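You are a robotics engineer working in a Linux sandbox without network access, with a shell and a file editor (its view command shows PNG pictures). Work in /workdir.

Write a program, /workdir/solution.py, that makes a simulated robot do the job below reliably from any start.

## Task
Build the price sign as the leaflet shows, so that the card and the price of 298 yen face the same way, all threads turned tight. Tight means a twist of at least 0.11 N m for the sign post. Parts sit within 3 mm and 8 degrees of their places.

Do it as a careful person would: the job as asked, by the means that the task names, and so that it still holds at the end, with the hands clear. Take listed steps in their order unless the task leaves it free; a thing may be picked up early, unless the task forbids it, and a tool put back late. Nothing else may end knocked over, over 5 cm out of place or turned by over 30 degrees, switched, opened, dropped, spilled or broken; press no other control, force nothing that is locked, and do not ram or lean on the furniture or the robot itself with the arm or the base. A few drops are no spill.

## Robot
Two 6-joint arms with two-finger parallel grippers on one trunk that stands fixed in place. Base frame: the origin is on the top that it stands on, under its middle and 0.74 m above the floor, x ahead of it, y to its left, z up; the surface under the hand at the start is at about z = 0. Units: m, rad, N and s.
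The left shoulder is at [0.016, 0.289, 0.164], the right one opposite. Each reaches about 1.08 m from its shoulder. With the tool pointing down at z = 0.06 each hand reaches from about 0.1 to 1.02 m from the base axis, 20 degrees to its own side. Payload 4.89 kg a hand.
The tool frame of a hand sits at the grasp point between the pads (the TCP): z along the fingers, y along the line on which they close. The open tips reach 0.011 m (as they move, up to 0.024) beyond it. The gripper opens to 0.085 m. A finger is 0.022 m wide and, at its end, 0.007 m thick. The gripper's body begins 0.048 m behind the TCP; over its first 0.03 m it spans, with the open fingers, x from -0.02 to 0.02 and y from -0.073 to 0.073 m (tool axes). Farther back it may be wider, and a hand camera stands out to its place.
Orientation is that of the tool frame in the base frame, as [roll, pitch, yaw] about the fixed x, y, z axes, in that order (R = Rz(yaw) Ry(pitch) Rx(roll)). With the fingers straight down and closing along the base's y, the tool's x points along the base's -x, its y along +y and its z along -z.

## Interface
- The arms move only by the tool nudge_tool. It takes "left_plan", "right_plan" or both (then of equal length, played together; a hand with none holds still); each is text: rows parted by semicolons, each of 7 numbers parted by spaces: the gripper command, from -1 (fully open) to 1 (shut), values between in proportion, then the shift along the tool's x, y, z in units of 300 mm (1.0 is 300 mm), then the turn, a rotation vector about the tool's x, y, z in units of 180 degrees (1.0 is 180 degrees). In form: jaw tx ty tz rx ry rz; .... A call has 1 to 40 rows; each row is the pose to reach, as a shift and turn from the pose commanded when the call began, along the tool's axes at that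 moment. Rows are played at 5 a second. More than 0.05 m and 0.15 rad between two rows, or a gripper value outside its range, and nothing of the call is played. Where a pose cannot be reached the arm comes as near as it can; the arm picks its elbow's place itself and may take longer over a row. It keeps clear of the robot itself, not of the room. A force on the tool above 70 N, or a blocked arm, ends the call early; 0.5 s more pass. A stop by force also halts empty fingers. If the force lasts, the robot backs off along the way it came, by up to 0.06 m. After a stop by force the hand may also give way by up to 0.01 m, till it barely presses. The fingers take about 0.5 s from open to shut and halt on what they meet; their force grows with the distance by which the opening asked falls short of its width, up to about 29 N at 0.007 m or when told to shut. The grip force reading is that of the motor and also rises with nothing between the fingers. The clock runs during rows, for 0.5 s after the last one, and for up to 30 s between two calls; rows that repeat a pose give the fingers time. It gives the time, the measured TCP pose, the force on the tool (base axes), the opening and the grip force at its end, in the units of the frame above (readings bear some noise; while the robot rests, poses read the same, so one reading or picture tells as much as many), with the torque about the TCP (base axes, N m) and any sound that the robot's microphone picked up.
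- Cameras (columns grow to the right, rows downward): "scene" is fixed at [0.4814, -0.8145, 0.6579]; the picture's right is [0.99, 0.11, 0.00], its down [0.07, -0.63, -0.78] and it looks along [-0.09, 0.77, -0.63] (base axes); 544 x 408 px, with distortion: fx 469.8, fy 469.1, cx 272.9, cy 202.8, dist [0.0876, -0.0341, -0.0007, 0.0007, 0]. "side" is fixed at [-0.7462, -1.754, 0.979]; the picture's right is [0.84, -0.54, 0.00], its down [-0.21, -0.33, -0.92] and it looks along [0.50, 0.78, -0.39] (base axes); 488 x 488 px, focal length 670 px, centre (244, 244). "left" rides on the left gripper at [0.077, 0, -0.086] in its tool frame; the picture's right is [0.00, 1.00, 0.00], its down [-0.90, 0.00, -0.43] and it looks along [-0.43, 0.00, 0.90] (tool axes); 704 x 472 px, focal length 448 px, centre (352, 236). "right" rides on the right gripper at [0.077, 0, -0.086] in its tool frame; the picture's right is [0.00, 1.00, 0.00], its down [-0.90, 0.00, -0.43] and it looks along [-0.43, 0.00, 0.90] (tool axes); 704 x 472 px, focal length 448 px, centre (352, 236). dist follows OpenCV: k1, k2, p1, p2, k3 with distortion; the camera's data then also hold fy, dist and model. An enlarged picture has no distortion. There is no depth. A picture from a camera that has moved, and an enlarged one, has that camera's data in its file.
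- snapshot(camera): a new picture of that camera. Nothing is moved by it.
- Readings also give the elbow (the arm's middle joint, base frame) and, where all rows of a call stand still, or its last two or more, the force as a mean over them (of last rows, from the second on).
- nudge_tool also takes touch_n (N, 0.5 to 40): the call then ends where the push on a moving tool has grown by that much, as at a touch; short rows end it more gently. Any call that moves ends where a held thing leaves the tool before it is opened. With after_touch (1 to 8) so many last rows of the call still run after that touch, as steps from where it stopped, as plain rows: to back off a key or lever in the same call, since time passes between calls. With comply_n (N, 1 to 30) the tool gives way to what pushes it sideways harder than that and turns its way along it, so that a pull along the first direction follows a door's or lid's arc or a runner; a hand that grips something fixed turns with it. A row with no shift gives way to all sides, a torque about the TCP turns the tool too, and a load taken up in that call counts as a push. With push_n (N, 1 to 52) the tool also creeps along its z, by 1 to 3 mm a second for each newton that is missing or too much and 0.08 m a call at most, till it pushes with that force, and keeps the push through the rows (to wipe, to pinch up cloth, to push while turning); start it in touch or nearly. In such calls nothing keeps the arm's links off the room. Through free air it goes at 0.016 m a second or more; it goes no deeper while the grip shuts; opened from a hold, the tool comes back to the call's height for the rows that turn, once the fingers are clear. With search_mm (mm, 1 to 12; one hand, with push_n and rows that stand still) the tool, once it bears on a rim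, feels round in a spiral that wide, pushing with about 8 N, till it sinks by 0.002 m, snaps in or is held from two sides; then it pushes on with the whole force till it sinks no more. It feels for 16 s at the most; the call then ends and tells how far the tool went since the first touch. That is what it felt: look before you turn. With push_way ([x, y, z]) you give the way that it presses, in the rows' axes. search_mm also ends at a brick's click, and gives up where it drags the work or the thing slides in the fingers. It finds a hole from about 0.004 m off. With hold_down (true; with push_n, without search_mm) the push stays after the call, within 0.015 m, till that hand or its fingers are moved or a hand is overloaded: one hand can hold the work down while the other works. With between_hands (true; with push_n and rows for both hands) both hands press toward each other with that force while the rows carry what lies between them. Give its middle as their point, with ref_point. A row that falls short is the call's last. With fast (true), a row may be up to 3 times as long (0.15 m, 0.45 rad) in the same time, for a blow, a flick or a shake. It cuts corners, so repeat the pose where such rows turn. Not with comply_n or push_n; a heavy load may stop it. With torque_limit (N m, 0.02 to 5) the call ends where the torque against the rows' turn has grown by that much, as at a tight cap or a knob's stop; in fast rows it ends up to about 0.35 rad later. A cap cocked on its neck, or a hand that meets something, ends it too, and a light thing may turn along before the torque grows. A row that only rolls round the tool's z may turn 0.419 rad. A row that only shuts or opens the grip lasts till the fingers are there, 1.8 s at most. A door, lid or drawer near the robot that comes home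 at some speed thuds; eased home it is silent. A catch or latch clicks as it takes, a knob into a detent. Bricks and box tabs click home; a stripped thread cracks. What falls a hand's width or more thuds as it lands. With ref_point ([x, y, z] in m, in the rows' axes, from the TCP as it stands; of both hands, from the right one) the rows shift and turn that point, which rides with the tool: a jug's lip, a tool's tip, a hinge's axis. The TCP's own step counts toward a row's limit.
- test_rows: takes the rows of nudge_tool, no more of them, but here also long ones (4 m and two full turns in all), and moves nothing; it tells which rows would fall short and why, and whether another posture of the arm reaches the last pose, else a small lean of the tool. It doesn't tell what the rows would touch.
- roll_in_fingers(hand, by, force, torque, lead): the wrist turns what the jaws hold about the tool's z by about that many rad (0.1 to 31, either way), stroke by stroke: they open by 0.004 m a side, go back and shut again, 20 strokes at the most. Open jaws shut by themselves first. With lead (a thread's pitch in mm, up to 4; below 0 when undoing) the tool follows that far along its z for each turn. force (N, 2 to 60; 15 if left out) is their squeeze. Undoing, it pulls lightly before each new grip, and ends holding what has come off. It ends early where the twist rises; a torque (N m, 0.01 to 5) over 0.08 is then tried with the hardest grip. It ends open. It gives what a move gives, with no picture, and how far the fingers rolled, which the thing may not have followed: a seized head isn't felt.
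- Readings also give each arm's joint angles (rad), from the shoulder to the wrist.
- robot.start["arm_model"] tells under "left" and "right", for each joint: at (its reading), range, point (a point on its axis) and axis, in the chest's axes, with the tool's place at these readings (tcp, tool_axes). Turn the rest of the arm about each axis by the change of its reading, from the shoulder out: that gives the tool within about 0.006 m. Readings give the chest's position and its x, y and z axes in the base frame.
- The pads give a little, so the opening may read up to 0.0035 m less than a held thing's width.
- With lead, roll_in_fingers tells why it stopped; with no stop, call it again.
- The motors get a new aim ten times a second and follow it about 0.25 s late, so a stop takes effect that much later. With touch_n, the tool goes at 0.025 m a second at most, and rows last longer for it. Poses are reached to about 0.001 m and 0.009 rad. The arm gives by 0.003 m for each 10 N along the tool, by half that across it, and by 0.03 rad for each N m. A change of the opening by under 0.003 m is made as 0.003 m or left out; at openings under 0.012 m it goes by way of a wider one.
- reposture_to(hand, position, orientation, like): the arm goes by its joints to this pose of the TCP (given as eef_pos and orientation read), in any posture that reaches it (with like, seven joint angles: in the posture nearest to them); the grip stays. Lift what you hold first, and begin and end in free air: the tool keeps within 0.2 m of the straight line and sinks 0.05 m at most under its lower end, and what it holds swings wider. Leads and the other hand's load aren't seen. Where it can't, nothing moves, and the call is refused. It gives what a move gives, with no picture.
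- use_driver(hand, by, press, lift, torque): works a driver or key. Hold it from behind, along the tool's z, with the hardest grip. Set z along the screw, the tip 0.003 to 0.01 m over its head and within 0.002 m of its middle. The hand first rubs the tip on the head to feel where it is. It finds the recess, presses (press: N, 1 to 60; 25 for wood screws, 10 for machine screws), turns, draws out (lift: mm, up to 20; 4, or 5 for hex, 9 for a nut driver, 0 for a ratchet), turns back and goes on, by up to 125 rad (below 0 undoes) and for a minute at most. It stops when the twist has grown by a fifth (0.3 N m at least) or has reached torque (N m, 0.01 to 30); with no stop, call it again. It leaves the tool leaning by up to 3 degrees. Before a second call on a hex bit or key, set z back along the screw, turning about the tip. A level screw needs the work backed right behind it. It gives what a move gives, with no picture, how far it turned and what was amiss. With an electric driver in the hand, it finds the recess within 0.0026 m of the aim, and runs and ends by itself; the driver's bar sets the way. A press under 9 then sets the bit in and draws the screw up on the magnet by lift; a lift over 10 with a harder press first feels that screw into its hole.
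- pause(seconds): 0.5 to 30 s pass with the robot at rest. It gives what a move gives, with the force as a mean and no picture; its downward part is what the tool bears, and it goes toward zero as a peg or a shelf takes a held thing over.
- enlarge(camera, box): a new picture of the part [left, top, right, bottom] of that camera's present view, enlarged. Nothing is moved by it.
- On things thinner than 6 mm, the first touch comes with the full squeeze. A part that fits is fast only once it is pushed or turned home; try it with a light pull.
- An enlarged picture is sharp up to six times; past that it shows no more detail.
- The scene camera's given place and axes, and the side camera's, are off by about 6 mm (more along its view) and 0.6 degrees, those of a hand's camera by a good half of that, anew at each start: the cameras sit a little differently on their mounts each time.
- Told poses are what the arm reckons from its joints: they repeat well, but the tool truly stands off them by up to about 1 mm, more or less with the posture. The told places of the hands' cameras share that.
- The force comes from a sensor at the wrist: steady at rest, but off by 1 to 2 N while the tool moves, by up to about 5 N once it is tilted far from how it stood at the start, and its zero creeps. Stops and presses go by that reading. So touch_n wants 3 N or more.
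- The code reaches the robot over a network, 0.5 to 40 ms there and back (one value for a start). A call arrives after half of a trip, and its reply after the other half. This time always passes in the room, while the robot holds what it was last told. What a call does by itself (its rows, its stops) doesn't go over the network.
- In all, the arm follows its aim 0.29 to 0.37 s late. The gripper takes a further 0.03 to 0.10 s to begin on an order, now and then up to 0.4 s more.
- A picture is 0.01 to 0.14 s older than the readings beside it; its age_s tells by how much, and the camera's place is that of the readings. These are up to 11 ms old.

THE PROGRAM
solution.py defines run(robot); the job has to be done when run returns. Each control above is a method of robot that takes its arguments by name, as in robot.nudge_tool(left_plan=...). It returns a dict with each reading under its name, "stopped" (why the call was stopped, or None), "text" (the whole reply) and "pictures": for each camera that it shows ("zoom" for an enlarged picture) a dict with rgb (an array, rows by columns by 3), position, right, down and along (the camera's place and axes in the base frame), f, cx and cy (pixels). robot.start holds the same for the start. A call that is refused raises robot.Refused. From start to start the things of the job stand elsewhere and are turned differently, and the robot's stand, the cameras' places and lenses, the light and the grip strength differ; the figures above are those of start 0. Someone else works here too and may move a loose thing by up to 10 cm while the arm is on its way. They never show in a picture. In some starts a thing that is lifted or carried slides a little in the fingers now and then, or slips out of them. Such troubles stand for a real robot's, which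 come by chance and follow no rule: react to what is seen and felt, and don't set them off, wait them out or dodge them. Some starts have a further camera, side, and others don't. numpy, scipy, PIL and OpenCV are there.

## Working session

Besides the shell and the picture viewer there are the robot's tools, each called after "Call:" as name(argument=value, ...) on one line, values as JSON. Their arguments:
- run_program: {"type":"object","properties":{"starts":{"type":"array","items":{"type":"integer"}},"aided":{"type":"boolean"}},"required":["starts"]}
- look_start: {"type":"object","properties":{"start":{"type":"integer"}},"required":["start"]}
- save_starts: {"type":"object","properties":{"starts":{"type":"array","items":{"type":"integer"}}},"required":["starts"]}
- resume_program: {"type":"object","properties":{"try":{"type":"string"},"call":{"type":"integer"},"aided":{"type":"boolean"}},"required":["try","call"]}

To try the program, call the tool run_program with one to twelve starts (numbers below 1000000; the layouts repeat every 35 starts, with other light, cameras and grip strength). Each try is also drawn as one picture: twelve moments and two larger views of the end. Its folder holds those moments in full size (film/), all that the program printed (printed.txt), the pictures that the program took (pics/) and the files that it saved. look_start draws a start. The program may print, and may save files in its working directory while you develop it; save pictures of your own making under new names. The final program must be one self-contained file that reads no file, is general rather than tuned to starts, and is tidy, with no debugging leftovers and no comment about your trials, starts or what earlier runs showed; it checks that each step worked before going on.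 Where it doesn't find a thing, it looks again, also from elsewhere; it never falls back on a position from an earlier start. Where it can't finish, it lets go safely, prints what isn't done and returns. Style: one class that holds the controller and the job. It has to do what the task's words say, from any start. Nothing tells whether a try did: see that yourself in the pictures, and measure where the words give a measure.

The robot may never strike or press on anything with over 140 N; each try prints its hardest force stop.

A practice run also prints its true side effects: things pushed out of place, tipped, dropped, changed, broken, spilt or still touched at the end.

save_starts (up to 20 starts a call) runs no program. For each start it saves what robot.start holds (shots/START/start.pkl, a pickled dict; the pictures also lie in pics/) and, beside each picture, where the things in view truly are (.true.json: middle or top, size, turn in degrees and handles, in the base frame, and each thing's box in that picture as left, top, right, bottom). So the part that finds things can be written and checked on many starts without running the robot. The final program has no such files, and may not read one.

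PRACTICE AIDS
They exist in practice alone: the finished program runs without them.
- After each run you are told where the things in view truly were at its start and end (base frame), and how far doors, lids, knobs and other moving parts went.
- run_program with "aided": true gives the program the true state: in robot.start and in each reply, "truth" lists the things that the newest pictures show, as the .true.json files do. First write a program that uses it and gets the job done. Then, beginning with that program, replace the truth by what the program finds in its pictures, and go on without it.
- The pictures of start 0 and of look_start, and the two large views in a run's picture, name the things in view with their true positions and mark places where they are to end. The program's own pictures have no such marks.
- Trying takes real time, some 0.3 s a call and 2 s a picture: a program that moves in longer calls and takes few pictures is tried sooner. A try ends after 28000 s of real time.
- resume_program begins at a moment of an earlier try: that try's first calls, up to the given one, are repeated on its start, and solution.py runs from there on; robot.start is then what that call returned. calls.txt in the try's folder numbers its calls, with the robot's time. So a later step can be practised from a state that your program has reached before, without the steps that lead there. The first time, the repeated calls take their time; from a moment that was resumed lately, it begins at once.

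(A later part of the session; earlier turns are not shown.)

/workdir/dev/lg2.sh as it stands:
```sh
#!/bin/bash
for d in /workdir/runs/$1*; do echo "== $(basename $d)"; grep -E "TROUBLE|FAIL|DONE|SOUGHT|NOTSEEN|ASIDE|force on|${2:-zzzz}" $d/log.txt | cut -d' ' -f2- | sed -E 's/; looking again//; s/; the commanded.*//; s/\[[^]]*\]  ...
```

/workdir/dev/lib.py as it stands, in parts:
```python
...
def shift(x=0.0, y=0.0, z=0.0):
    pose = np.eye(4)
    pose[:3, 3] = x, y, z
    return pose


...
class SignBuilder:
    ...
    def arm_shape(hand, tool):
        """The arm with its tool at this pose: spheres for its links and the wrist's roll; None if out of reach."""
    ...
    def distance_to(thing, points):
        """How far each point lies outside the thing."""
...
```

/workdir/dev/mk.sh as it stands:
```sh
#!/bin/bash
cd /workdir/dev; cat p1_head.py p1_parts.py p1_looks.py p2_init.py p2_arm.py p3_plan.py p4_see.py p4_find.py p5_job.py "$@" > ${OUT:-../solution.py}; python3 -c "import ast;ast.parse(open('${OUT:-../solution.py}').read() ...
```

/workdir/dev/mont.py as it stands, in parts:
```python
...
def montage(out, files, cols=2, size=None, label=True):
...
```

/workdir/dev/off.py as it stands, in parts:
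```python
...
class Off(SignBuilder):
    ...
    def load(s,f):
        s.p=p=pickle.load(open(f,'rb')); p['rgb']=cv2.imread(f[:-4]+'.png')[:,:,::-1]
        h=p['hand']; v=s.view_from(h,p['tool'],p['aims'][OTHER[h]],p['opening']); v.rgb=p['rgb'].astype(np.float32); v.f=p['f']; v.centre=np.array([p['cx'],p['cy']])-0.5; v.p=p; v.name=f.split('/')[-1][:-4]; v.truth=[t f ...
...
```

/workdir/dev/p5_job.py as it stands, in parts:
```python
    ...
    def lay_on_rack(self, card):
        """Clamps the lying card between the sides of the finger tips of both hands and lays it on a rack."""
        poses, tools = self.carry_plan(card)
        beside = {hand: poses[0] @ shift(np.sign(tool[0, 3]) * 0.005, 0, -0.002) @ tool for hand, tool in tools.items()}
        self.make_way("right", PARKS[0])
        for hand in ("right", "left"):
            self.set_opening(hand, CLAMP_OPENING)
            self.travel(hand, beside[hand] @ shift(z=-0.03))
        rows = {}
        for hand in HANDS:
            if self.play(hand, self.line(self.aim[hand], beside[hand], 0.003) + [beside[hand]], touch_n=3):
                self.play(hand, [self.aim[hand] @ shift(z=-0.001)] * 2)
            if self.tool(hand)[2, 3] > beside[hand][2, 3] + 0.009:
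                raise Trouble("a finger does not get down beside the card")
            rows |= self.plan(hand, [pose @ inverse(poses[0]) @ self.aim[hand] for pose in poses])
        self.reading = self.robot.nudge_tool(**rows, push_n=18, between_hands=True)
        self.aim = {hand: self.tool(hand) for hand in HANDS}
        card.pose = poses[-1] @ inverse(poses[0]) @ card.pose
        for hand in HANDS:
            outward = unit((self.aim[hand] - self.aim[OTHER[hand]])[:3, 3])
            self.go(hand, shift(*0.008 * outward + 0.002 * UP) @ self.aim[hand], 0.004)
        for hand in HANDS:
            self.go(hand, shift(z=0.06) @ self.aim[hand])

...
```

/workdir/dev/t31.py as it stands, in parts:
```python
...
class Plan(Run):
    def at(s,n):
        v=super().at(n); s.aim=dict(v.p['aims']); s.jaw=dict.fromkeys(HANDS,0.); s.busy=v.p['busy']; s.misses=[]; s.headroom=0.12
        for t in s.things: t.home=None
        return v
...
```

```bash
cd /workdir/dev; N=14 W=130 ./lg2.sh 041_start35[689] ; N=6 W=130 ./lg2.sh 041_start360; grep -h FOLLOW ../runs/041_start3{56,58,59,60}/log.txt | cut -c1-520 | awk 'NR<=5'
```

```text
== 041_start356
v42 ! tile 8: NGT  the held thing left the tool
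v44 SOUGHT tile 8 -> [0.354 0.41  0.02 ] up 1.00 te [-0.3 0.2 0.0] tilt 1
v55 ! tube: NGT  the held thing left the tool
v58 SOUGHT tube -> [ 0.307 -0.257  0.   ] up 1.00 te [0.7 0.5 0.0] tilt 0
v89 DONE cpu 140
== 041_start358
v30 ! black rail: NGT (out of reach)
v35 SOUGHT black rail -> [ 0.44  -0.039  0.   ] up 1.00 te [0.9 0.6 0.0] tilt 0
v89 DONE cpu 157
== 041_start359
v29 ! black rail: NGT  the held thing left the tool
v31 SOUGHT black rail -> [0.166 0.253 0.   ] up 1.00 te [-0.4 -0.4 0.0] tilt 0
v63   look NOTSEEN 0.00/60 [0.0 0.0] te [-89.9 -22.2 0.0] tilt 0
v65 SOUGHT red rail -> [0.245 0.027 0.   ] up 1.00 te [-0.2 0.5 0.0] tilt 0
v89 DONE cpu 152
== 041_start360
v72 ! card: NGT (out of reach)
v79 SOUGHT card -> [0.491 0.191 0.006] up 1.00 on card rack te [0.4 -2.6 -0.0] tilt 2
v83 ! card: NGT (out of reach)
v90 SOUGHT card -> [0.491 0.191 0.006] up 1.00 on card rack te [0.4 -2.5 -0.0] tilt 3
v94 ! card: NGT (out of reach)
v101 SOUGHT card -> [0.491 0.191 0.006] up 1.00 on card rack te [-0.0 1.2 -0.0] tilt 3
536 c207 v42   FOLLOW [358.9 88.0 170.3] z [ 0. -0. -1.] at [372.4 358.3 249.4] ['put', 'put', 'hover', 'travel'] TEXT clock: 535.7 left_eef_pos: [0.3724, 0.3583, 0.2494] left_orientation: [-3.14, 0.002, -1.609] left_ft_force: [0.1, 0.6, 0.2] left_torque: [-0.11, 0.02, -0.03] left_grip_width: 0.0 left_grip_force: 34.4 left_joint angles: [-0.239, -0.492, 0.0, 2.183, 1.693, 1.573, 1.295] left_elbow: [-0.1329, 0.3658, 0.539] right_eef_pos: [0.32, -0.7497, 0.4191] right_orientation: [3.14, -0.007, 2.243] right_ft_forc
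660 c258 v55   FOLLOW [304.2 -253.4 74.7] z [ 0.1  -0.18 -0.98] at [304.1 -253.4 77.0] ['try_mounting', 'take', 'take', 'go'] TEXT clock: 660.1 left_eef_pos: [0.3041, -0.2534, 0.077] left_orientation: [3.136, 0.213, 2.093] left_ft_force: [0.5, 0.0, 0.3] left_torque: [-0.03, 0.06, -0.02] left_grip_width: 0.0 left_grip_force: 31.8 left_joint angles: [1.035, 0.585, 0.0, 1.599, 2.396, 1.573, -0.012] left_elbow: [0.1742, 0.2149, 0.5178] right_eef_pos: [0.0893, -0.8395, 0.4189] right_orientation: [-3.141, -0.009, 1.64] r
418 c139 v30   FOLLOW [225.0 88.0 338.2] z [ 0.56 -0.32 -0.76] at [224.0 88.8 302.1] ['put', 'hover', 'second_look', 'second_look'] TEXT clock: 418.1 left_eef_pos: [0.224, 0.0888, 0.3021] left_orientation: [3.133, 0.702, 2.611] left_ft_force: [-1.0, 0.6, 1.5] left_torque: [-0.03, 0.04, -0.03] left_grip_width: 0.0848 left_grip_force: 0.0 left_joint angles: [0.908, -0.611, 0.0, 2.405, 2.457, 1.819, 0.295] left_elbow: [-0.0949, 0.6081, 0.512] right_eef_pos: [0.3597, 0.0114, 0.2297] right_orientation: [3.136, 0.0, -1.5
427 c161 v29   FOLLOW [162.9 253.0 58.0] z [ 0.  0. -1.] at [162.6 253.1 57.8] ['try_mounting', 'take', 'take', 'go'] TEXT clock: 427.0 left_eef_pos: [-0.1862, 0.7605, 0.4195] left_orientation: [-3.138, -0.005, -0.941] left_ft_force: [0.1, 0.1, 0.4] left_torque: [-0.01, 0.04, -0.01] left_grip_width: 0.0448 left_grip_force: 0.1 left_joint angles: [-2.522, -0.199, 0.0, 1.56, 1.356, 1.569, -0.321] left_elbow: [0.132, 0.377, 0.5809] right_eef_pos: [0.1626, 0.2531, 0.0578] right_orientation: [-3.138, -0.004, -1.855] rig
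824 c329 v72   FOLLOW [205.1 -89.9 328.1] z [ 0.64 -0.   -0.76] at [264.1 -145.1 434.4] ['put', 'hover', 'second_look', 'second_look'] TEXT clock: 824.0 left_eef_pos: [0.3601, -0.0897, 0.27] left_orientation: [-3.136, -0.002, 1.571] left_ft_force: [-0.3, 0.3, -0.9] left_torque: [-0.05, -0.05, 0.01] left_grip_width: 0.004 left_grip_force: 21.2 left_joint angles: [0.808, 0.216, 0.0, 1.525, 1.737, 1.567, -0.763] left_elbow: [0.118, 0.349, 0.5789] right_eef_pos: [0.2641, -0.1451, 0.4344] right_orientation: [-3.09, 0.06
```

```bash
cd /workdir/dev; N=70 W=125 ./lg2.sh 041_start351 "STOP|INSERT"
```

```text
== 041_start351
v29   look NOTSEEN 0.38/95 [-0.0 0.0] te [0.6 -2.8 0.0] tilt 0
v31 SOUGHT black rail -> [0.016 0.214 0.   ] up 1.00 te [-0.2 0.3 0.0] tilt 0
v36 ! black rail: the black rail sits too far askew in the fingers
v41 SOUGHT black rail -> [0.521 0.24  0.   ] up 1.00 te [1.2 -1.0 0.0] tilt 0
v55 grasp tile 8 right tilt 36 w5 lean 36 gap 0.001 ASIDE
v57 ! tile 8: the fingers met something on their way to the tile 8
v59 SOUGHT tile 8 -> [0.249 0.43  0.006] up 1.00 on tile rack te [0.9 0.4 -0.0] tilt 0
v60 grasp tile 8 right tilt 36 w5 lean 36 gap 0.002 ASIDE
v62 ! tile 8: the fingers met something on their way to the tile 8
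v64 SOUGHT tile 8 -> [0.249 0.43  0.006] up 1.00 on tile rack te [0.8 0.3 -0.0] tilt 0
v65 grasp tile 8 left tilt 45 w5 lean 45 gap -0.006 ASIDE
v78   STOP stopped in row 2 (left hand): the force on the tool passed its limit at 71 N (the readings are from after the 
v78 ! tile yen: NGT  the force on the tool passed its limit at 71 N (the readings are from after the stop)
v80   lowered 5 left -6.6 NOSTOP
v80   INSERT FAILED
v82   lowered 5 left -6.6 NOSTOP
v82   INSERT FAILED
v84   lowered 5 left -7.2 NOSTOP
v84   INSERT FAILED
v84   lowered 4 left -6.6 NOSTOP
v86 SOUGHT tile yen -> [0.409 0.481 0.001] up 1.00 te [-1.3 1.1 -1.1] tilt 0
v89   STOP stopped in row 2 (left hand): the force on the tool passed its limit at 91 N (the readings are from after the 
v89 ! tile yen: NGT  the force on the tool passed its limit at 91 N (the readings are from after the stop)
v91   lowered 5 left 10.1 NOSTOP
v91   lowered 10 left 10.1 NOSTOP
v92   INSERT FAILED
v94 SOUGHT tile yen -> [0.399 0.479 0.   ] up 1.00 te [0.7 -0.6 0.0] tilt 1
v97   STOP stopped in row 2 (left hand): the force on the tool passed its limit at 92 N (the readings are from after the 
v97 ! tile yen: NGT  the force on the tool passed its limit at 92 N (the readings are from after the stop)
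v99   lowered 5 left -6.6 NOSTOP
v99   INSERT FAILED
v101   lowered 5 left -7.8 NOSTOP
v101   INSERT FAILED
v103   lowered 5 left -7.0 NOSTOP
v103   INSERT FAILED
v103   lowered 4 left -7.1 NOSTOP
v105 SOUGHT tile yen -> [0.387 0.48  0.018] up 0.00 te [-0.0 0.8 -1.2] tilt 90
v106 grasp tile yen left tilt 90 w56 lean 36 gap 0.027 ASIDE
v110 grasp tile yen right tilt 54 w36 lean 36 gap 0.005 ASIDE
v112   STOP stopped in row 6 (right hand): the arm was blocked (forearm on something outside)
v112 ! tile yen: the fingers met something on their way to the tile yen
v114 SOUGHT tile yen -> [0.373 0.36  0.006] up -0.00 te [-0.2 3.3 -0.1] tilt 90
v115 grasp tile yen right tilt 90 w56 lean 2 gap 0.017 ASIDE
v117 ! tile yen: the tile yen is not between the fingers
v119 SOUGHT tile yen -> [0.355 0.361 0.004] up 0.10 te [-0.4 3.6 -0.4] tilt 90
v120 grasp tile yen left tilt 54 w36 lean 30 gap 0.006 ASIDE
v124 grasp tile yen left tilt 54 w36 lean 36 gap 0.022 ASIDE
v130 grasp tile yen left tilt 135 w36 lean 45 gap 0.014 ASIDE
v134 grasp tile yen left tilt 54 w36 lean 36 gap 0.022 ASIDE
v142   STOP stopped in row 2 (right hand): the force on the tool passed its limit at 89 N (the readings are from after the
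v142 ! tile yen: NGT  the force on the tool passed its limit at 89 N (the readings are from after the stop)
v146 SOUGHT tile yen -> [0.23  0.327 0.014] up 0.90 te [0.8 0.5 -0.2] tilt 25
v147 grasp tile yen left tilt 27 w5 lean 4 gap 0.002 ASIDE
v153   STOP stopped in row 2 (right hand): the force on the tool passed its limit at 96 N (the readings are from after the
v153 ! tile yen: NGT  the force on the tool passed its limit at 96 N (the readings are from after the stop)
v153 ! Giving up: the tile yen could not be mounted.
v155   lowered 5 left -6.4 NOSTOP
v155   INSERT FAILED
v156   lowered 5 left -6.7 NOSTOP
v156   INSERT FAILED
v157   lowered 5 left -6.8 NOSTOP
v157   INSERT FAILED
v157   lowered 4 left -7.1 NOSTOP
v157 ! Not done: tile yen, tube, tube, red rail, cap, cap, card, flag.
v157 DONE cpu 516
```

```bash
cd /workdir/runs/040_start359; cat ../../dev/mont.py; python3 - <<'E'
import glob,json
calls=[l.split() for l in open('calls.txt')]
pics=[c for c in calls if c[-1] in('snapshot','enlarge')]
fs=sorted(f for f in glob.glob('pics/*.json') if not f.startswith('pics/000'))
print(len(pics),len(fs))
for c,f in zip(pics,fs):
    if 790<float(c[1])<1000: print(c[0],c[1],f[5:-5],[round(x,3) for x in json.load(open(f))['position']])
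E
```

```text
import sys, cv2, numpy as np
def montage(out, files, cols=2, size=None, label=True):
    ims=[]
    for f in files:
        im=cv2.imread(f) if isinstance(f,str) else f.copy()
        if size is None: size=(im.shape[1],im.shape[0])
        im=cv2.resize(im,size,interpolation=cv2.INTER_AREA if im.shape[1]>size[0] else cv2.INTER_CUBIC)
        if label and isinstance(f,str): cv2.putText(im,f.split('/')[-1][:-4],(4,16),0,0.55,(255,0,255),1)
        ims.append(im)
    while len(ims)%cols: ims.append(np.zeros_like(ims[0]))
    cv2.imwrite(out,np.vstack([np.hstack(ims[i:i+cols]) for i in range(0,len(ims),cols)]))
if __name__=='__main__':
    a=sys.argv[1:]
    size=None
    if 'x' in a[2] and a[2][0].isdigit(): size=tuple(int(v) for v in a.pop(2).split('x'))
    montage(a[0],a[2:],int(a[1]),size)
101 101
298 801.1 334_left [0.36, -0.079, 0.252]
300 808.0 336_left [0.161, 0.118, 0.258]
302 810.0 338_left [0.145, 0.127, 0.175]
307 819.7 344_left [0.332, 0.214, 0.357]
314 833.4 351_left [0.339, 0.203, 0.276]
316 839.8 353_left [0.182, 0.02, 0.258]
318 841.9 355_left [0.174, 0.035, 0.175]
323 851.8 360_left [0.333, 0.005, 0.356]
330 865.7 368_left [0.339, -0.006, 0.276]
332 870.6 370_left [0.266, 0.015, 0.229]
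334 872.8 372_left [0.267, 0.015, 0.144]
343 892.6 381_left [0.266, -0.06, 0.303]
345 907.6 383_left [0.226, 0.128, 0.259]
347 923.5 386_left [0.118, -0.061, 0.259]
349 942.7 388_zoom [0.197, -0.055, 0.322]
351 950.2 390_left [0.337, -0.024, 0.24]
353 952.4 392_left [0.338, -0.023, 0.154]
357 958.0 396_left [0.338, -0.021, 0.153]
360 970.4 399_left [0.24, 0.004, 0.166]
366 988.6 406_left [0.24, 0.116, 0.229]
368 990.7 408_left [0.239, 0.115, 0.144]
```

```bash
cd /workdir/runs/040_start359/pics; rm -f /workdir/dev/m1.png; python3 /workdir/dev/mont.py /workdir/dev/m1.png 2 600x402 360_left.png 368_left.png 381_left.png 383_left.png; sed -n 323,348p ../calls.txt | tr '\n' ';' | sed 's/nudge_tool/n/g'
```

```text
323 851.8 s snapshot;324 853.4 s n;325 855.5 s n;326 856.5 s n;327 862.4 s n;328 863.7 s n;329 865.7 s n;330 865.7 s snapshot;331 870.6 s n;332 870.6 s snapshot;333 872.8 s n;334 872.8 s snapshot;335 875.5 s n;336 876.7 s n;337 878.5 s n;338 880.6 s n;339 881.9 s n;340 883.1 s n;341 885.0 s n;342 892.6 s n;343 892.6 s snapshot;344 907.6 s n;345 907.6 s snapshot;346 923.5 s n;347 923.5 s snapshot;348 942.7 s n;
```

View /workdir/dev/m1.png

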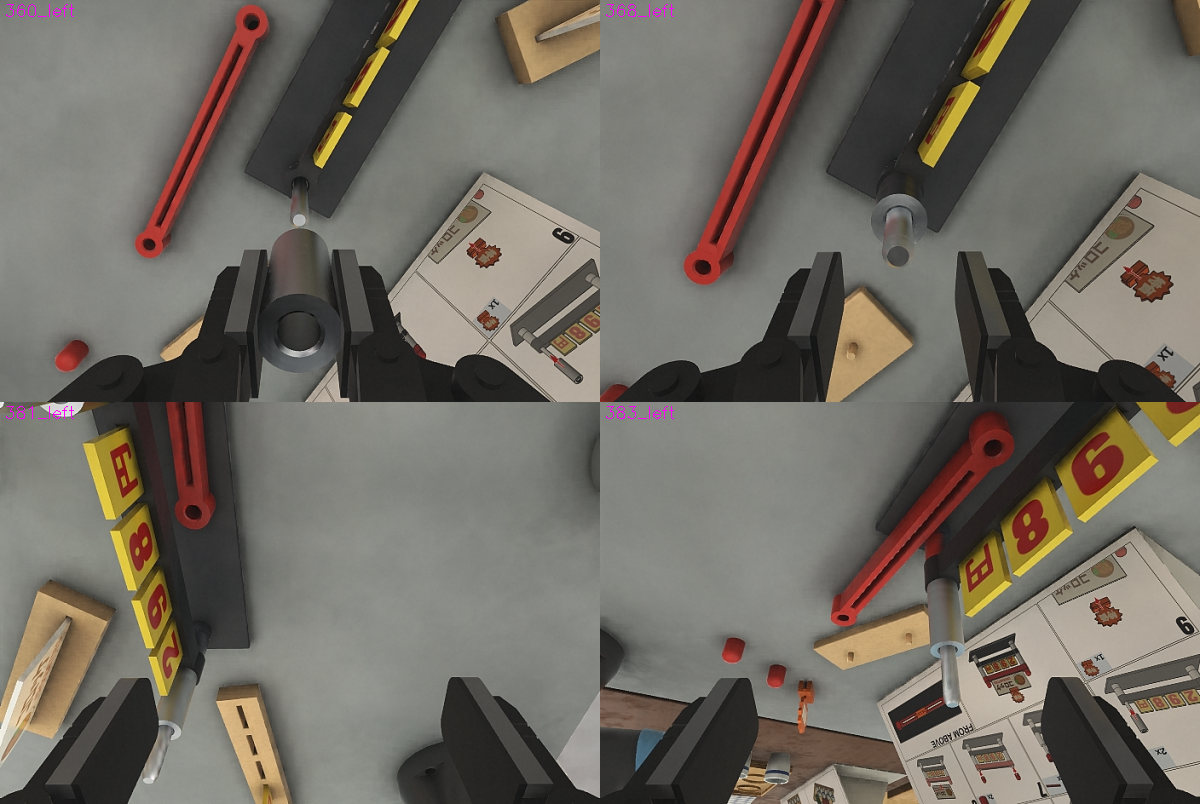

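```bash
cd /workdir/runs/040_start359/pics; rm -f /workdir/dev/m1.png; python3 /workdir/dev/mont.py /workdir/dev/m1.png 2 600x402 390_left.png 392_left.png 396_left.png 399_left.png; sed -n 349,380p ../calls.txt | tr '\n' ';' | sed 's/nudge_tool/n/g'; ls | grep png | sed -n '88,96p' | tr '\n' ' '
```

```text
349 942.7 s enlarge;350 950.2 s n;351 950.2 s snapshot;352 952.4 s n;353 952.4 s snapshot;354 954.9 s n;355 956.1 s n;356 958.0 s n;357 958.0 s snapshot;358 969.4 s n;359 970.4 s n;360 970.4 s snapshot;361 973.7 s n;362 977.2 s n;363 978.5 s n;364 980.5 s n;365 988.6 s n;366 988.6 s snapshot;367 990.7 s n;368 990.7 s snapshot;369 993.4 s n;370 994.6 s n;371 996.5 s n;372 1001.2 s n;373 1001.2 s snapshot;374 1005.2 s n;375 1010.6 s n;376 1011.7 s n;377 1011.7 s snapshot;378 1018.5 s n;379 1019.6 s n;380 1021.6 s n;430_left.png 432_left.png 437_left.png 445_left.png 447_left.png 449_left.png 455_left.png 462_left.png 465_left.png 
```

View /workdir/dev/m1.png

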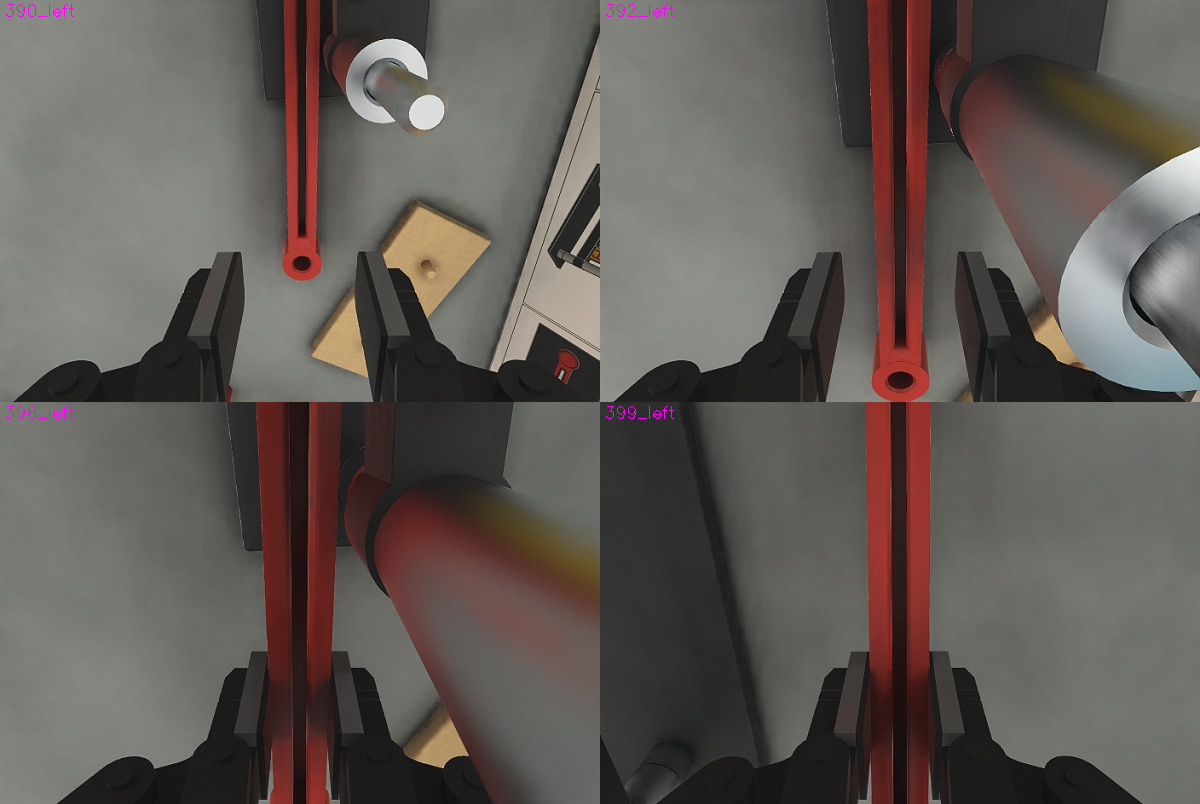

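```bash
cd /workdir/runs/040_start356; python3 - <<'E'
calls=[l.split() for l in open('calls.txt')]
out=[];last=None
for c in calls[38:215]:
    k={'nudge_tool':'n','pause':'p','snapshot':'S','enlarge':'E'}.get(c[-1],c[-1])
    out.append(k if k in 'np' else ' %s#%s@%s '%(k,c[0],c[1]))
print(''.join(out))
E
grep -hE "rundown|tight |lowered|FELT" ../041_start356/log.txt | head -9 | cut -c1-150; grep -h rundown ../02[89]*/log.txt ../030*/log.txt ../041*/log.txt| awk '{print $5}' | tr -d '[]' | sort -n | tr '\n' ' '
```

```text
nnn S#42@93.7 nnnn S#47@105.9  roll_in_fingers#48@125.3 nn S#51@128.3 nn S#54@135.5 npppppnnpnpnpnpnpnpnpnpnpnpnpnpnpnpnpnpnpnpnnnn S#102@194.8 npppppnnpnpnpnpnpnpnpnpnpnpnpnpnpnpnpnpnpnpnnn S#149@251.9 n S#151@254.0 nnnn S#156@264.2 n S#158@267.6 n S#160@271.4 nnnn roll_in_fingers#165@317.2  roll_in_fingers#166@357.9 nn S#169@360.9 nn S#172@367.3 npppppnnpnpnpnpnpnpnpnpnnnnnnn S#203@415.8 n S#205@417.9 nnnn S#210@427.7 nnnn S#215@446.2 
102 c46 v20   lowered 5 left 4.0 
176 c48 v20   rundown [-4.6] the twist at the wrist rose to the torque asked for
225 c87 v22   tight left 0.21 0.21 0.21 0.23 0.36 0.41
252 c100 v25   lowered 5 left 4.1 
331 c102 v25   rundown [-4.5] the twist at the wrist rose to the torque asked for
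375 c137 v27   tight left 0.11 0.07 0.12 0.05 0.28 0.25
444 c160 v31   lowered 5 left -0.2 
482 c178 v35   lowered 5 left 14.7 
486 c179 v35   FELT [0.1 -0.3 -14.6]  it sank and bears again, or is held from two sides; the comm
-5.9 -5.8 -5.8 -5.8 -5.8 -5.7 -5.7 -5.6 -5.5 -5.5 -5.5 -5.4 -5.4 -5.4 -5.4 -5.3 -5.3 -5.2 -5.2 -5.1 -5.1 -5.1 -5.1 -5.1 -5.0 -5.0 -5.0 -4.9 -4.9 -4.9 -4.9 -4.8 -4.7 -4.7 -4.7 -4.7 -4.7 -4.7 -4.6 -4.6 -4.6 -4.6 -4.5 -4.5 -4.5 -4.5 -4.5 -4.4 -4.4 -4.4 -4.4 -4.4 -4.4 -4.0 -3.9 -3.9 
```

```bash
cd /workdir; cat > solution.py <<'E'
import numpy as np, cv2
def run(robot):
    def show(tag, r):
        t = r['text']; i = t.find('chest axes')
        print(tag, 'clock', r['clock'], 'L', np.round(r['left_eef_pos'], 4), 'R', np.round(r['right_eef_pos'], 4), 'stopped', r['stopped'])
        print('   ', [l for l in t.split('\n') if not l.startswith(('left_', 'right_', 'chest', 'clock'))][:6])
    def look(tag):
        s = robot.snapshot(camera=hand)
        cv2.imwrite(tag + '.png', s['pictures'][hand]['rgb'][:, :, ::-1].astype(np.uint8))
        print('   ', [(t['name'], np.round(t['centre'], 4).tolist(), t['tilt'], t['yaw']) for t in s.get('truth', []) if t['name'] in ('sign post', 'sign foot')])
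    r = robot.start
    hand = 'left' if r['left_eef_pos'][2] < r['right_eef_pos'][2] else 'right'
    show('start', r); look('a')
    for k in range(3):
        show('roll', robot.roll_in_fingers(hand=hand, by=12.0, force=20, torque=0.09, lead=1.25)); look('b%d' % k)
E
cat runs/040_start356/pics/$(ls runs/040_start356/pics | grep json | sed -n 25p) | cut -c1-80; ls runs/040_start356/pics | grep png | sed -n 22,32p | tr '\n' ' '
```

```text
{"position": [0.2821, 0.2143, 0.289], "right": [0.0014, 1.0, -0.0043], "down": [
039_zoom.png 042_left.png 044_left.png 051_left.png 057_left.png 062_left.png 066_left.png 120_left.png 172_left.png 174_left.png 180_left.png 
```

Call:
resume_program(try="040_start356", call=48, aided=true)

```text
start 356: the program ran to its end; ended at 132 s after 7 calls; force stops 0; side effects: sign post is still touched; picture: runs/042_start356/film.png
truly, at the start (base frame, m): spacer tube middle [0.306, -0.256, 0.026], turned 98.0 degrees; red end cap middle [0.439, -0.278, 0.013], turned -179.0 degrees; spacer tube middle [0.371, -0.331, 0.026], turned -123.0 degrees; red end cap middle [0.294, -0.094, 0.013], turned -112.0 degrees; black price rail middle [0.241, 0.335, 0.011], turned -87.0 degrees; red card rail middle [0.445, 0.189, 0.011], turned -86.0 degrees; yen tile middle [0.35, 0.526, 0.034], turned -92.0 degrees; eight tile middle [0.346, 0.426, 0.034], turned -92.0 degrees; two tile middle [0.344, 0.376, 0.034], turned -92.0 degrees; nine tile middle [0.342, 0.326, 0.034], turned -92.0 degrees; croquette card middle [0.436, 0.429, 0.051], turned -87.0 degrees; orange offer flag middle [0.294, -0.323, 0.033], turned -50.0 degrees; sign post middle [0.414, -0.134, 0.088], turned 114.0 degrees; sign post middle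 [0.446, -0.207, 0.088], turned 114.0 degrees; price sign leaflet middle [0.639, -0.103, 0.133], turned -87.0 degrees; card rack middle [0.437, 0.429, 0.01], turned -87.0 degrees
truly, at the end (base frame, m): spacer tube middle [0.306, -0.256, 0.026], turned 98.0 degrees; red end cap middle [0.439, -0.278, 0.013], turned -179.0 degrees; spacer tube middle [0.371, -0.331, 0.026], turned -123.0 degrees; red end cap middle [0.294, -0.094, 0.013], turned -112.0 degrees; black price rail middle [0.241, 0.335, 0.011], turned -87.0 degrees; red card rail middle [0.445, 0.189, 0.011], turned -86.0 degrees; yen tile middle [0.35, 0.526, 0.034], turned -92.0 degrees; eight tile middle [0.346, 0.426, 0.034], turned -92.0 degrees; two tile middle [0.344, 0.376, 0.034], turned -92.0 degrees; nine tile middle [0.342, 0.326, 0.034], turned -92.0 degrees; croquette card middle [0.436, 0.429, 0.051], turned -87.0 degrees; orange offer flag middle [0.294, -0.323, 0.033], turned -50.0 degrees; sign post middle [0.358, 0.22, 0.089], turned -4.0 degrees; sign post middle [0.446, -0.207, 0.088], turned 114.0 degrees; sign foot middle [0.367, 0.115, 0.011], turned -85.0 degrees; tile rack middle [0.346, 0.426, 0.01], turned -92.0 degrees
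start clock 125.3 L [0.3578 0.2206 0.1877] R [ 0.3205 -0.7487  0.4199] stopped the grip shut on nothing
    ['fingers rolled: 2.793', 'strokes: 2', 'stopped: the grip shut on nothing']
    [('sign post', [0.358, 0.22, 0.089], 0, -4.0), ('sign post', [0.446, -0.207, 0.088], 0, 114.0), ('sign foot', [0.367, 0.115, 0.011], 0, -85.0)]
roll clock 127.5 L [0.3578 0.2207 0.1877] R [ 0.3205 -0.7487  0.4199] stopped the jaws are shut, and hold nothing
    ['fingers rolled: 0.0', 'strokes: 0', 'stopped: the jaws are shut, and hold nothing']
    [('sign post', [0.358, 0.22, 0.089], 0, -4.0), ('sign post', [0.446, -0.207, 0.088], 0, 114.0), ('sign foot', [0.367, 0.115, 0.011], 0, -85.0)]
roll clock 129.6 L [0.3578 0.2207 0.1877] R [ 0.3205 -0.7487  0.4199] stopped the jaws are shut, and hold nothing
    ['fingers rolled: 0.0', 'strokes: 0', 'stopped: the jaws are shut, and hold nothing']
    [('sign post', [0.358, 0.22, 0.089], 0, -4.0), ('sign post', [0.446, -0.207, 0.088], 0, 114.0), ('sign foot', [0.367, 0.115, 0.011], 0, -85.0)]
roll clock 131.7 L [0.3578 0.2207 0.1877] R [ 0.3205 -0.7487  0.4199] stopped the jaws are shut, and hold nothing
    ['fingers rolled: 0.0', 'strokes: 0', 'stopped: the jaws are shut, and hold nothing']
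    [('sign post', [0.358, 0.22, 0.089], 0, -4.0), ('sign post', [0.446, -0.207, 0.088], 0, 114.0), ('sign foot', [0.367, 0.115, 0.011], 0, -85.0)]
```

```bash
cd /workdir/runs/041_start351; awk '$3>="v65" && $3<="v80" && length($3)==3' log.txt | cut -d' ' -f2- | grep -v FOLLOW | cut -c1-135; python3 - <<'E'
import pickle,glob,numpy as np
for f in sorted(glob.glob('follow*.pk'))[:2]+sorted(glob.glob('../041_start358/follow*.pk'))+sorted(glob.glob('../041_start360/follow*.pk'))[:1]:
    p=pickle.load(open(f,'rb')); r=p['reading']; h=p['hand']
    print(f[-26:],h,len(p['poses']),np.round(r[h+'_ft_force'],1),r[h+'_grip_width'],[l for l in r['text'].split('\n') if not l.startswith(('left_', 'right_', 'chest', 'clock'))][:4])
E
```

```text
c320 v65 read 1.00/43 [0.45]
c320 v65 grasp tile 8 left tilt 45 w5 lean 45 gap -0.006 ASIDE
c322 v66   look ok 0.92/54 1.00/43 1.00/43 [0.7 -0.5] true-est [0.1 0.9 -0.0] tilt 0
c324 v67   look ok 1.00/30 1.00/47 1.00/30 [-0.1 0.1] true-est [0.2 0.8 -0.0] tilt 0
c328 v68   load 1.00/22 [-0.0 0.5] 0.0deg true-est [-0.7 0.7 -0.4] tilt 0
c331 v69   load 1.00/20 [0.2 -0.1] 0.0deg true-est [-0.8 0.1 -0.3] tilt 0
c331 v69   confirm tile rack ok 0.73/60 w0.38 doubt [0.1 0.1] [-0.5 -1.4] true-est [0.1 0.4 -0.0] tilt 0
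c334 v70   side 1.00/46 [-0.4 1.5] 1.8deg true-est [-1.2 0.1 -2.0] tilt 0
c339 v70   lowered 5 left 2.5 
c340 v70   lowered 10 left 2.5 
c342 v70 grasp tile 8 right tilt 0 w5 lean 0 gap 0.008 direct
c348 v71   look ok 0.66/43 0.66/43 0.85/43 [-0.4 -1.5] true-est [0.1 1.2 -0.1] tilt 0
c350 v72   look ok 1.00/54 0.00/43 1.00/54 [-0.0 0.6] true-est [0.1 0.6 -0.1] tilt 0
c356 v73   load 1.00/34 [-0.1 -0.2] -0.0deg true-est [-0.0 0.4 0.2] tilt 0
c356 v73   confirm foot NO 0.21/51 w0.00 doubt [0.5 0.1] [-0.2 -1.1] true-est [-0.4 6.8 0.5] tilt 0
c358 v74   confirm foot NO 0.21/148 w0.06 doubt [0.1 0.1] [-2.8 2.8] true-est [2.1 2.7 0.5] tilt 0
c358 v74   confirm foot ok 0.63/123 w0.73 doubt [0.1 0.1] [1.0 0.5] true-est [-39.8 -0.1 0.5] tilt 0
c360 v75   load 1.00/34 [-0.1 -0.2] -0.0deg true-est [-0.2 0.4 0.4] tilt 0
c360 v75   confirm foot ok 0.96/50 w0.96 doubt [0.1 0.1] [-2.9 -0.1] true-est [-36.9 0.0 0.5] tilt 0
c364 v75   lowered 5 left 16.2 
c365 v75   FELT [-1.1 -5.5 -15.8] : it sank and bears again, or is held from two sides; the com
c368 v76   SEAT tile 8 0.75/35 0.75/35 0.64/43 [-3.0 -0.6 0.0] true-est [5.1 -0.6 -0.0] tilt 1
c368 v76 grasp tile yen left tilt 0 w5 lean 0 gap 0.003 direct
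c372 v77   look ok 0.95/54 0.98/43 1.00/54 [0.4 -0.9] true-est [-0.1 0.9 -0.0] tilt 0
c374 v78   look ok 0.98/52 0.97/52 0.98/52 [0.0 0.4] true-est [-0.1 0.5 -0.0] tilt 0
c379 v78   STOP stopped in row 2 (left hand): the force on the tool passed its limit at 71 N (the readings are from after the 
c379 v78 TROUBLE tile yen: the left arm did not get there (stopped in row 2 (left hand): the force on the tool passed its limit at 71 N
c381 v79   load 0.60/48 [0.1 6.5] -0.0deg true-est [-1.1 -0.1 18.0] tilt 4
c383 v80   load 0.72/48 [0.0 -7.0] -0.0deg true-est [-2.1 0.5 26.1] tilt 3
c383 v80   confirm tile rack ok 0.92/40 w0.78 doubt [0.1 0.2] [-0.1 -0.1] true-est [-0.6 -0.6 -0.0] tilt 0
c387 v80   lowered 5 left -6.6 NOSTOP
c388 v80   INSERT FAILED
follow379.pk left 37 [-1.1  0.4  6.5] 0.0048 ["left joints allow a turn about the tool's z of: [5.236, -0.698]", 'head pan, tilt: [0.274, 1.122]', 'hardest press of base, trunk or arm so far: 41 N', 'stops so far: 1, the hardest at 71 N']
follow432.pk left 28 [-1.3  0.2  6.6] 0.0048 ["left joints allow a turn about the tool's z of: [5.236, -0.698]", 'head pan, tilt: [0.274, 1.122]', 'hardest press of base, trunk or arm so far: 41 N', 'stops so far: 2, the hardest at 91 N']
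/041_start358/follow139.pk left 51 [-1.   0.6  1.5] 0.0848 ["left joints allow a turn about the tool's z of: [3.316, -2.618]"]
/041_start360/follow329.pk right 42 [ 1.1 -0.3  0.3] 0.0853 ["right joints allow a turn about the tool's z of: [1.396, -0.873]"]
```

```bash
cd /workdir/runs/041_start351; python3 - <<'E'
import pickle,glob,numpy as np
from scipy.spatial.transform import Rotation as R
np.set_printoptions(precision=3,suppress=True,linewidth=200)
for f in sorted(glob.glob('follow*.pk')):
    p=pickle.load(open(f,'rb')); r=p['reading']; h=p['hand']; P=p['poses']
    print(f,h,len(P),'now',np.array(r[h+'_eef_pos']),'joints',np.array(r[h+'_joint angles']))
    print('   ',[q[:3,3].round(3).tolist() for q in P[:4]],'z',P[0][:3,2], 'T',np.array(r[h+'_torque']))
print(r['stopped']); print(r['text'][-700:])
E
sed -n 372,381p calls.txt | tr '\n' ';'; grep -h "force on" ../02[5-9]*/log.txt ../030*/log.txt | grep STOP | wc -l;  grep -B2 -A3 "STOP.*force on" ../02[5-9]*/log.txt ../030*/log.txt | cut -d/ -f2- | cut -c1-150 | head -24
```

```text
follow379.pk left 37 now [0.321 0.012 0.185] joints [0.721 0.014 0.    1.986 2.012 1.569 2.334]
    [[0.269, 0.527, 0.098], [0.269, 0.527, 0.118], [0.269, 0.527, 0.151], [0.269, 0.527, 0.184]] z [ 0.  0. -1.] T [-0.07 -0.13  0.  ]
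follow432.pk left 28 now [0.321 0.011 0.185] joints [0.721 0.014 0.    1.986 2.014 1.564 2.335]
    [[0.408, 0.48, 0.094], [0.408, 0.48, 0.114], [0.408, 0.48, 0.148], [0.408, 0.48, 0.182]] z [-0.004  0.006 -1.   ] T [-0.04 -0.15  0.03]
follow467.pk left 28 now [0.322 0.011 0.185] joints [ 0.717  0.012  0.     1.988  2.019  1.566 -0.808]
    [[0.4, 0.478, 0.093], [0.4, 0.478, 0.113], [0.4, 0.478, 0.147], [0.4, 0.478, 0.182]] z [ 0.  0. -1.] T [-0.05 -0.12  0.02]
follow649.pk right 31 now [0.322 0.014 0.185] joints [ 0.763  0.068  0.     1.93   2.011  1.574 -0.857]
    [[0.241, 0.332, 0.085], [0.259, 0.331, 0.085], [0.277, 0.33, 0.085], [0.289, 0.329, 0.085]] z [ 0.     0.001 -1.   ] T [0.   0.01 0.02]
follow699.pk right 31 now [0.321 0.013 0.185] joints [ 0.764  0.07   0.     1.923  1.997  1.576 -0.85 ]
    [[0.243, 0.331, 0.085], [0.261, 0.33, 0.085], [0.279, 0.33, 0.085], [0.291, 0.329, 0.085]] z [-0. -0. -1.] T [-0.02  0.    0.02]
stopped in row 2 (right hand): the force on the tool passed its limit at 96 N (the readings are from after the stop); the commanded pose is now the measured one
3.136, -0.002, -1.527]
right_ft_force: [0.2, 1.0, 6.4]
right_torque: [-0.02, 0.0, 0.02]
right_grip_width: 0.0048
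right_grip_force: 31.4
right_joint angles: [0.764, 0.07, 0.0, 1.923, 1.997, 1.576, -0.85]
right_elbow: [0.077, -0.394, 0.5881]
right joints allow a turn about the tool's z of: [3.84, -2.094]
chest position: [0.0002, 0.0001, 0.1638]
chest axes: [[1.0, 0.0002, 0.0001], [-0.0002, 1.0, 0.0], [-0.0001, 0.0, 1.0]]
head pan, tilt: [0.274, 1.122]
hardest press of base, trunk or arm so far: 79 N
stops so far: 6, the hardest at 96 N
stopped in row 2 (right hand): the force on the tool passed its limit at 96 N (the readings are from after the stop); the commanded pose is now the measured one
372 1087.2 s snapshot;373 1089.4 s nudge_tool;374 1089.4 s snapshot;375 1092.2 s nudge_tool;376 1093.4 s nudge_tool;377 1095.3 s nudge_tool;378 1104.0 s nudge_tool;379 1105.0 s nudge_tool;380 1106.3 s nudge_tool;381 1106.3 s snapshot;6
026_start4/log.txt-178 c64 v27 grasp post left tilt 54 w22 lean 41 gap -0.019 ASIDE
026_start4/log.txt-189 c66 v28   look ok 0.59/76 [-0.2 -0.4] true-est [0.7 0.1 -2.0] tilt 93
026_start4/log.txt:194 c69 v28   STOP stopped in row 2 (left hand): the force on the tool passed its limit at 92 N (the readings are from after the 
026_start4/log.txt-194 c69 v28 TROUBLE the left arm did not get there (stopped in row 2 (left hand): the force on the tool passed its limit at 92 N (t
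026_start4/log.txt-196 c71 v28 SEEK post
026_start4/log.txt-196 c71 v28 SEEKHOLDER peg block
--
026_start4/log.txt-218 c77 v31 grasp post right tilt 54 w22 lean 39 gap -0.015 ASIDE
026_start4/log.txt-242 c81 v32   look ok 0.63/113 [0.1 1.8] true-est [-0.0 0.2 1.5] tilt 93
026_start4/log.txt:247 c84 v32   STOP stopped in row 2 (right hand): the force on the tool passed its limit at 80 N (the readings are from after the
026_start4/log.txt-247 c84 v32 TROUBLE the right arm did not get there (stopped in row 2 (right hand): the force on the tool passed its limit at 80 N 
026_start4/log.txt-249 c85 v32 SEEK post
026_start4/log.txt-249 c85 v32 SEEKHOLDER peg block
--
028_start122/log.txt-827 c252 v58   load 1.00/44 [0.0 -1.5] -0.0deg true-est [0.0 0.7 1.7] tilt 179
028_start122/log.txt-837 c254 v59   load 1.00/42 [0.0 -1.0] -0.0deg true-est [-0.7 0.5 0.5] tilt 89
028_start122/log.txt:839 c255 v59   STOP stopped in row 5 (left hand): the force on the tool passed its limit at 70 N (the readings are from after the
028_start122/log.txt-839 c255 v59 TROUBLE tile 2: the left arm did not get there (stopped in row 5 (left hand): the force on the tool passed its limit
028_start122/log.txt-840 c257 v60   load 0.98/44 [0.0 -0.5] -0.0deg true-est [0.2 0.1 0.6] tilt 89
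028_start122/log.txt-845 c259 v61   load 0.98/43 [0.0 -1.0] -0.0deg true-est [0.1 0.4 0.4] tilt 89
--
028_start129/log.txt-1988 c646 v163   look ok 0.89/95 [1.0 -0.6] true-est [-1.0 0.6 0.0] tilt 0
028_start129/log.txt-1990 c648 v164   look ok 1.00/63 [-0.2 0.4] true-est [-0.8 0.1 0.0] tilt 0
028_start129/log.txt:1994 c650 v164   STOP stopped in row 1 (left hand): the force on the tool passed its limit at 70 N (the readings are from after t
```

```bash
cd /workdir/dev; OUT=lib.py ./mk.sh x_log.py; rm -f m1.png; cat > t50.py <<'E'
from t31 import *
r=Plan('041_start351')
for n in (57,62,112):
    v=r.at(n); h=v.hand
    for dz in (0,-0.015,-0.03):
        a=r.arm_shape(h,shift(z=dz)@v.tool)
        print(n,h,dz,[(k,min((round(float((r.distance_to(t,s[:,:3])-s[:,3]).min()),3),t.name) for t in r.things)) for k,s in (('near',a.near[9:]),('middle',a.middle),('far',a.far))])
ims=[]
v3=r.at(73); v4=r.at(74); ims+=[r.show(v,[t for t in r.things if t is r.sign or t.holder is r.sign]) for v in (v3,v4)]
r.at(75); ims+=[r.show(v,[t for t in r.things if t is r.sign or t.holder is r.sign]) for v in (v3,v4)]
montage('m1.png',ims,2,(600,402))
E
python3 t50.py
```

```text
57 right 0 [('near', (0.212, 'tube')), ('middle', (0.04, 'post')), ('far', (0.036, 'post'))]
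57 right -0.015 [('near', (0.21, 'tube')), ('middle', (0.029, 'post')), ('far', (0.026, 'post'))]
57 right -0.03 [('near', (0.208, 'tube')), ('middle', (0.021, 'post')), ('far', (0.017, 'post'))]
62 right 0 [('near', (0.212, 'tube')), ('middle', (0.039, 'post')), ('far', (0.036, 'post'))]
62 right -0.015 [('near', (0.21, 'tube')), ('middle', (0.029, 'post')), ('far', (0.025, 'post'))]
62 right -0.03 [('near', (0.208, 'tube')), ('middle', (0.02, 'post')), ('far', (0.017, 'post'))]
112 right 0 [('near', (0.201, 'tube')), ('middle', (0.034, 'post')), ('far', (0.032, 'post'))]
112 right -0.015 [('near', (0.199, 'tube')), ('middle', (0.022, 'post')), ('far', (0.019, 'post'))]
112 right -0.03 [('near', (0.197, 'tube')), ('middle', (0.011, 'post')), ('far', (0.008, 'post'))]
```

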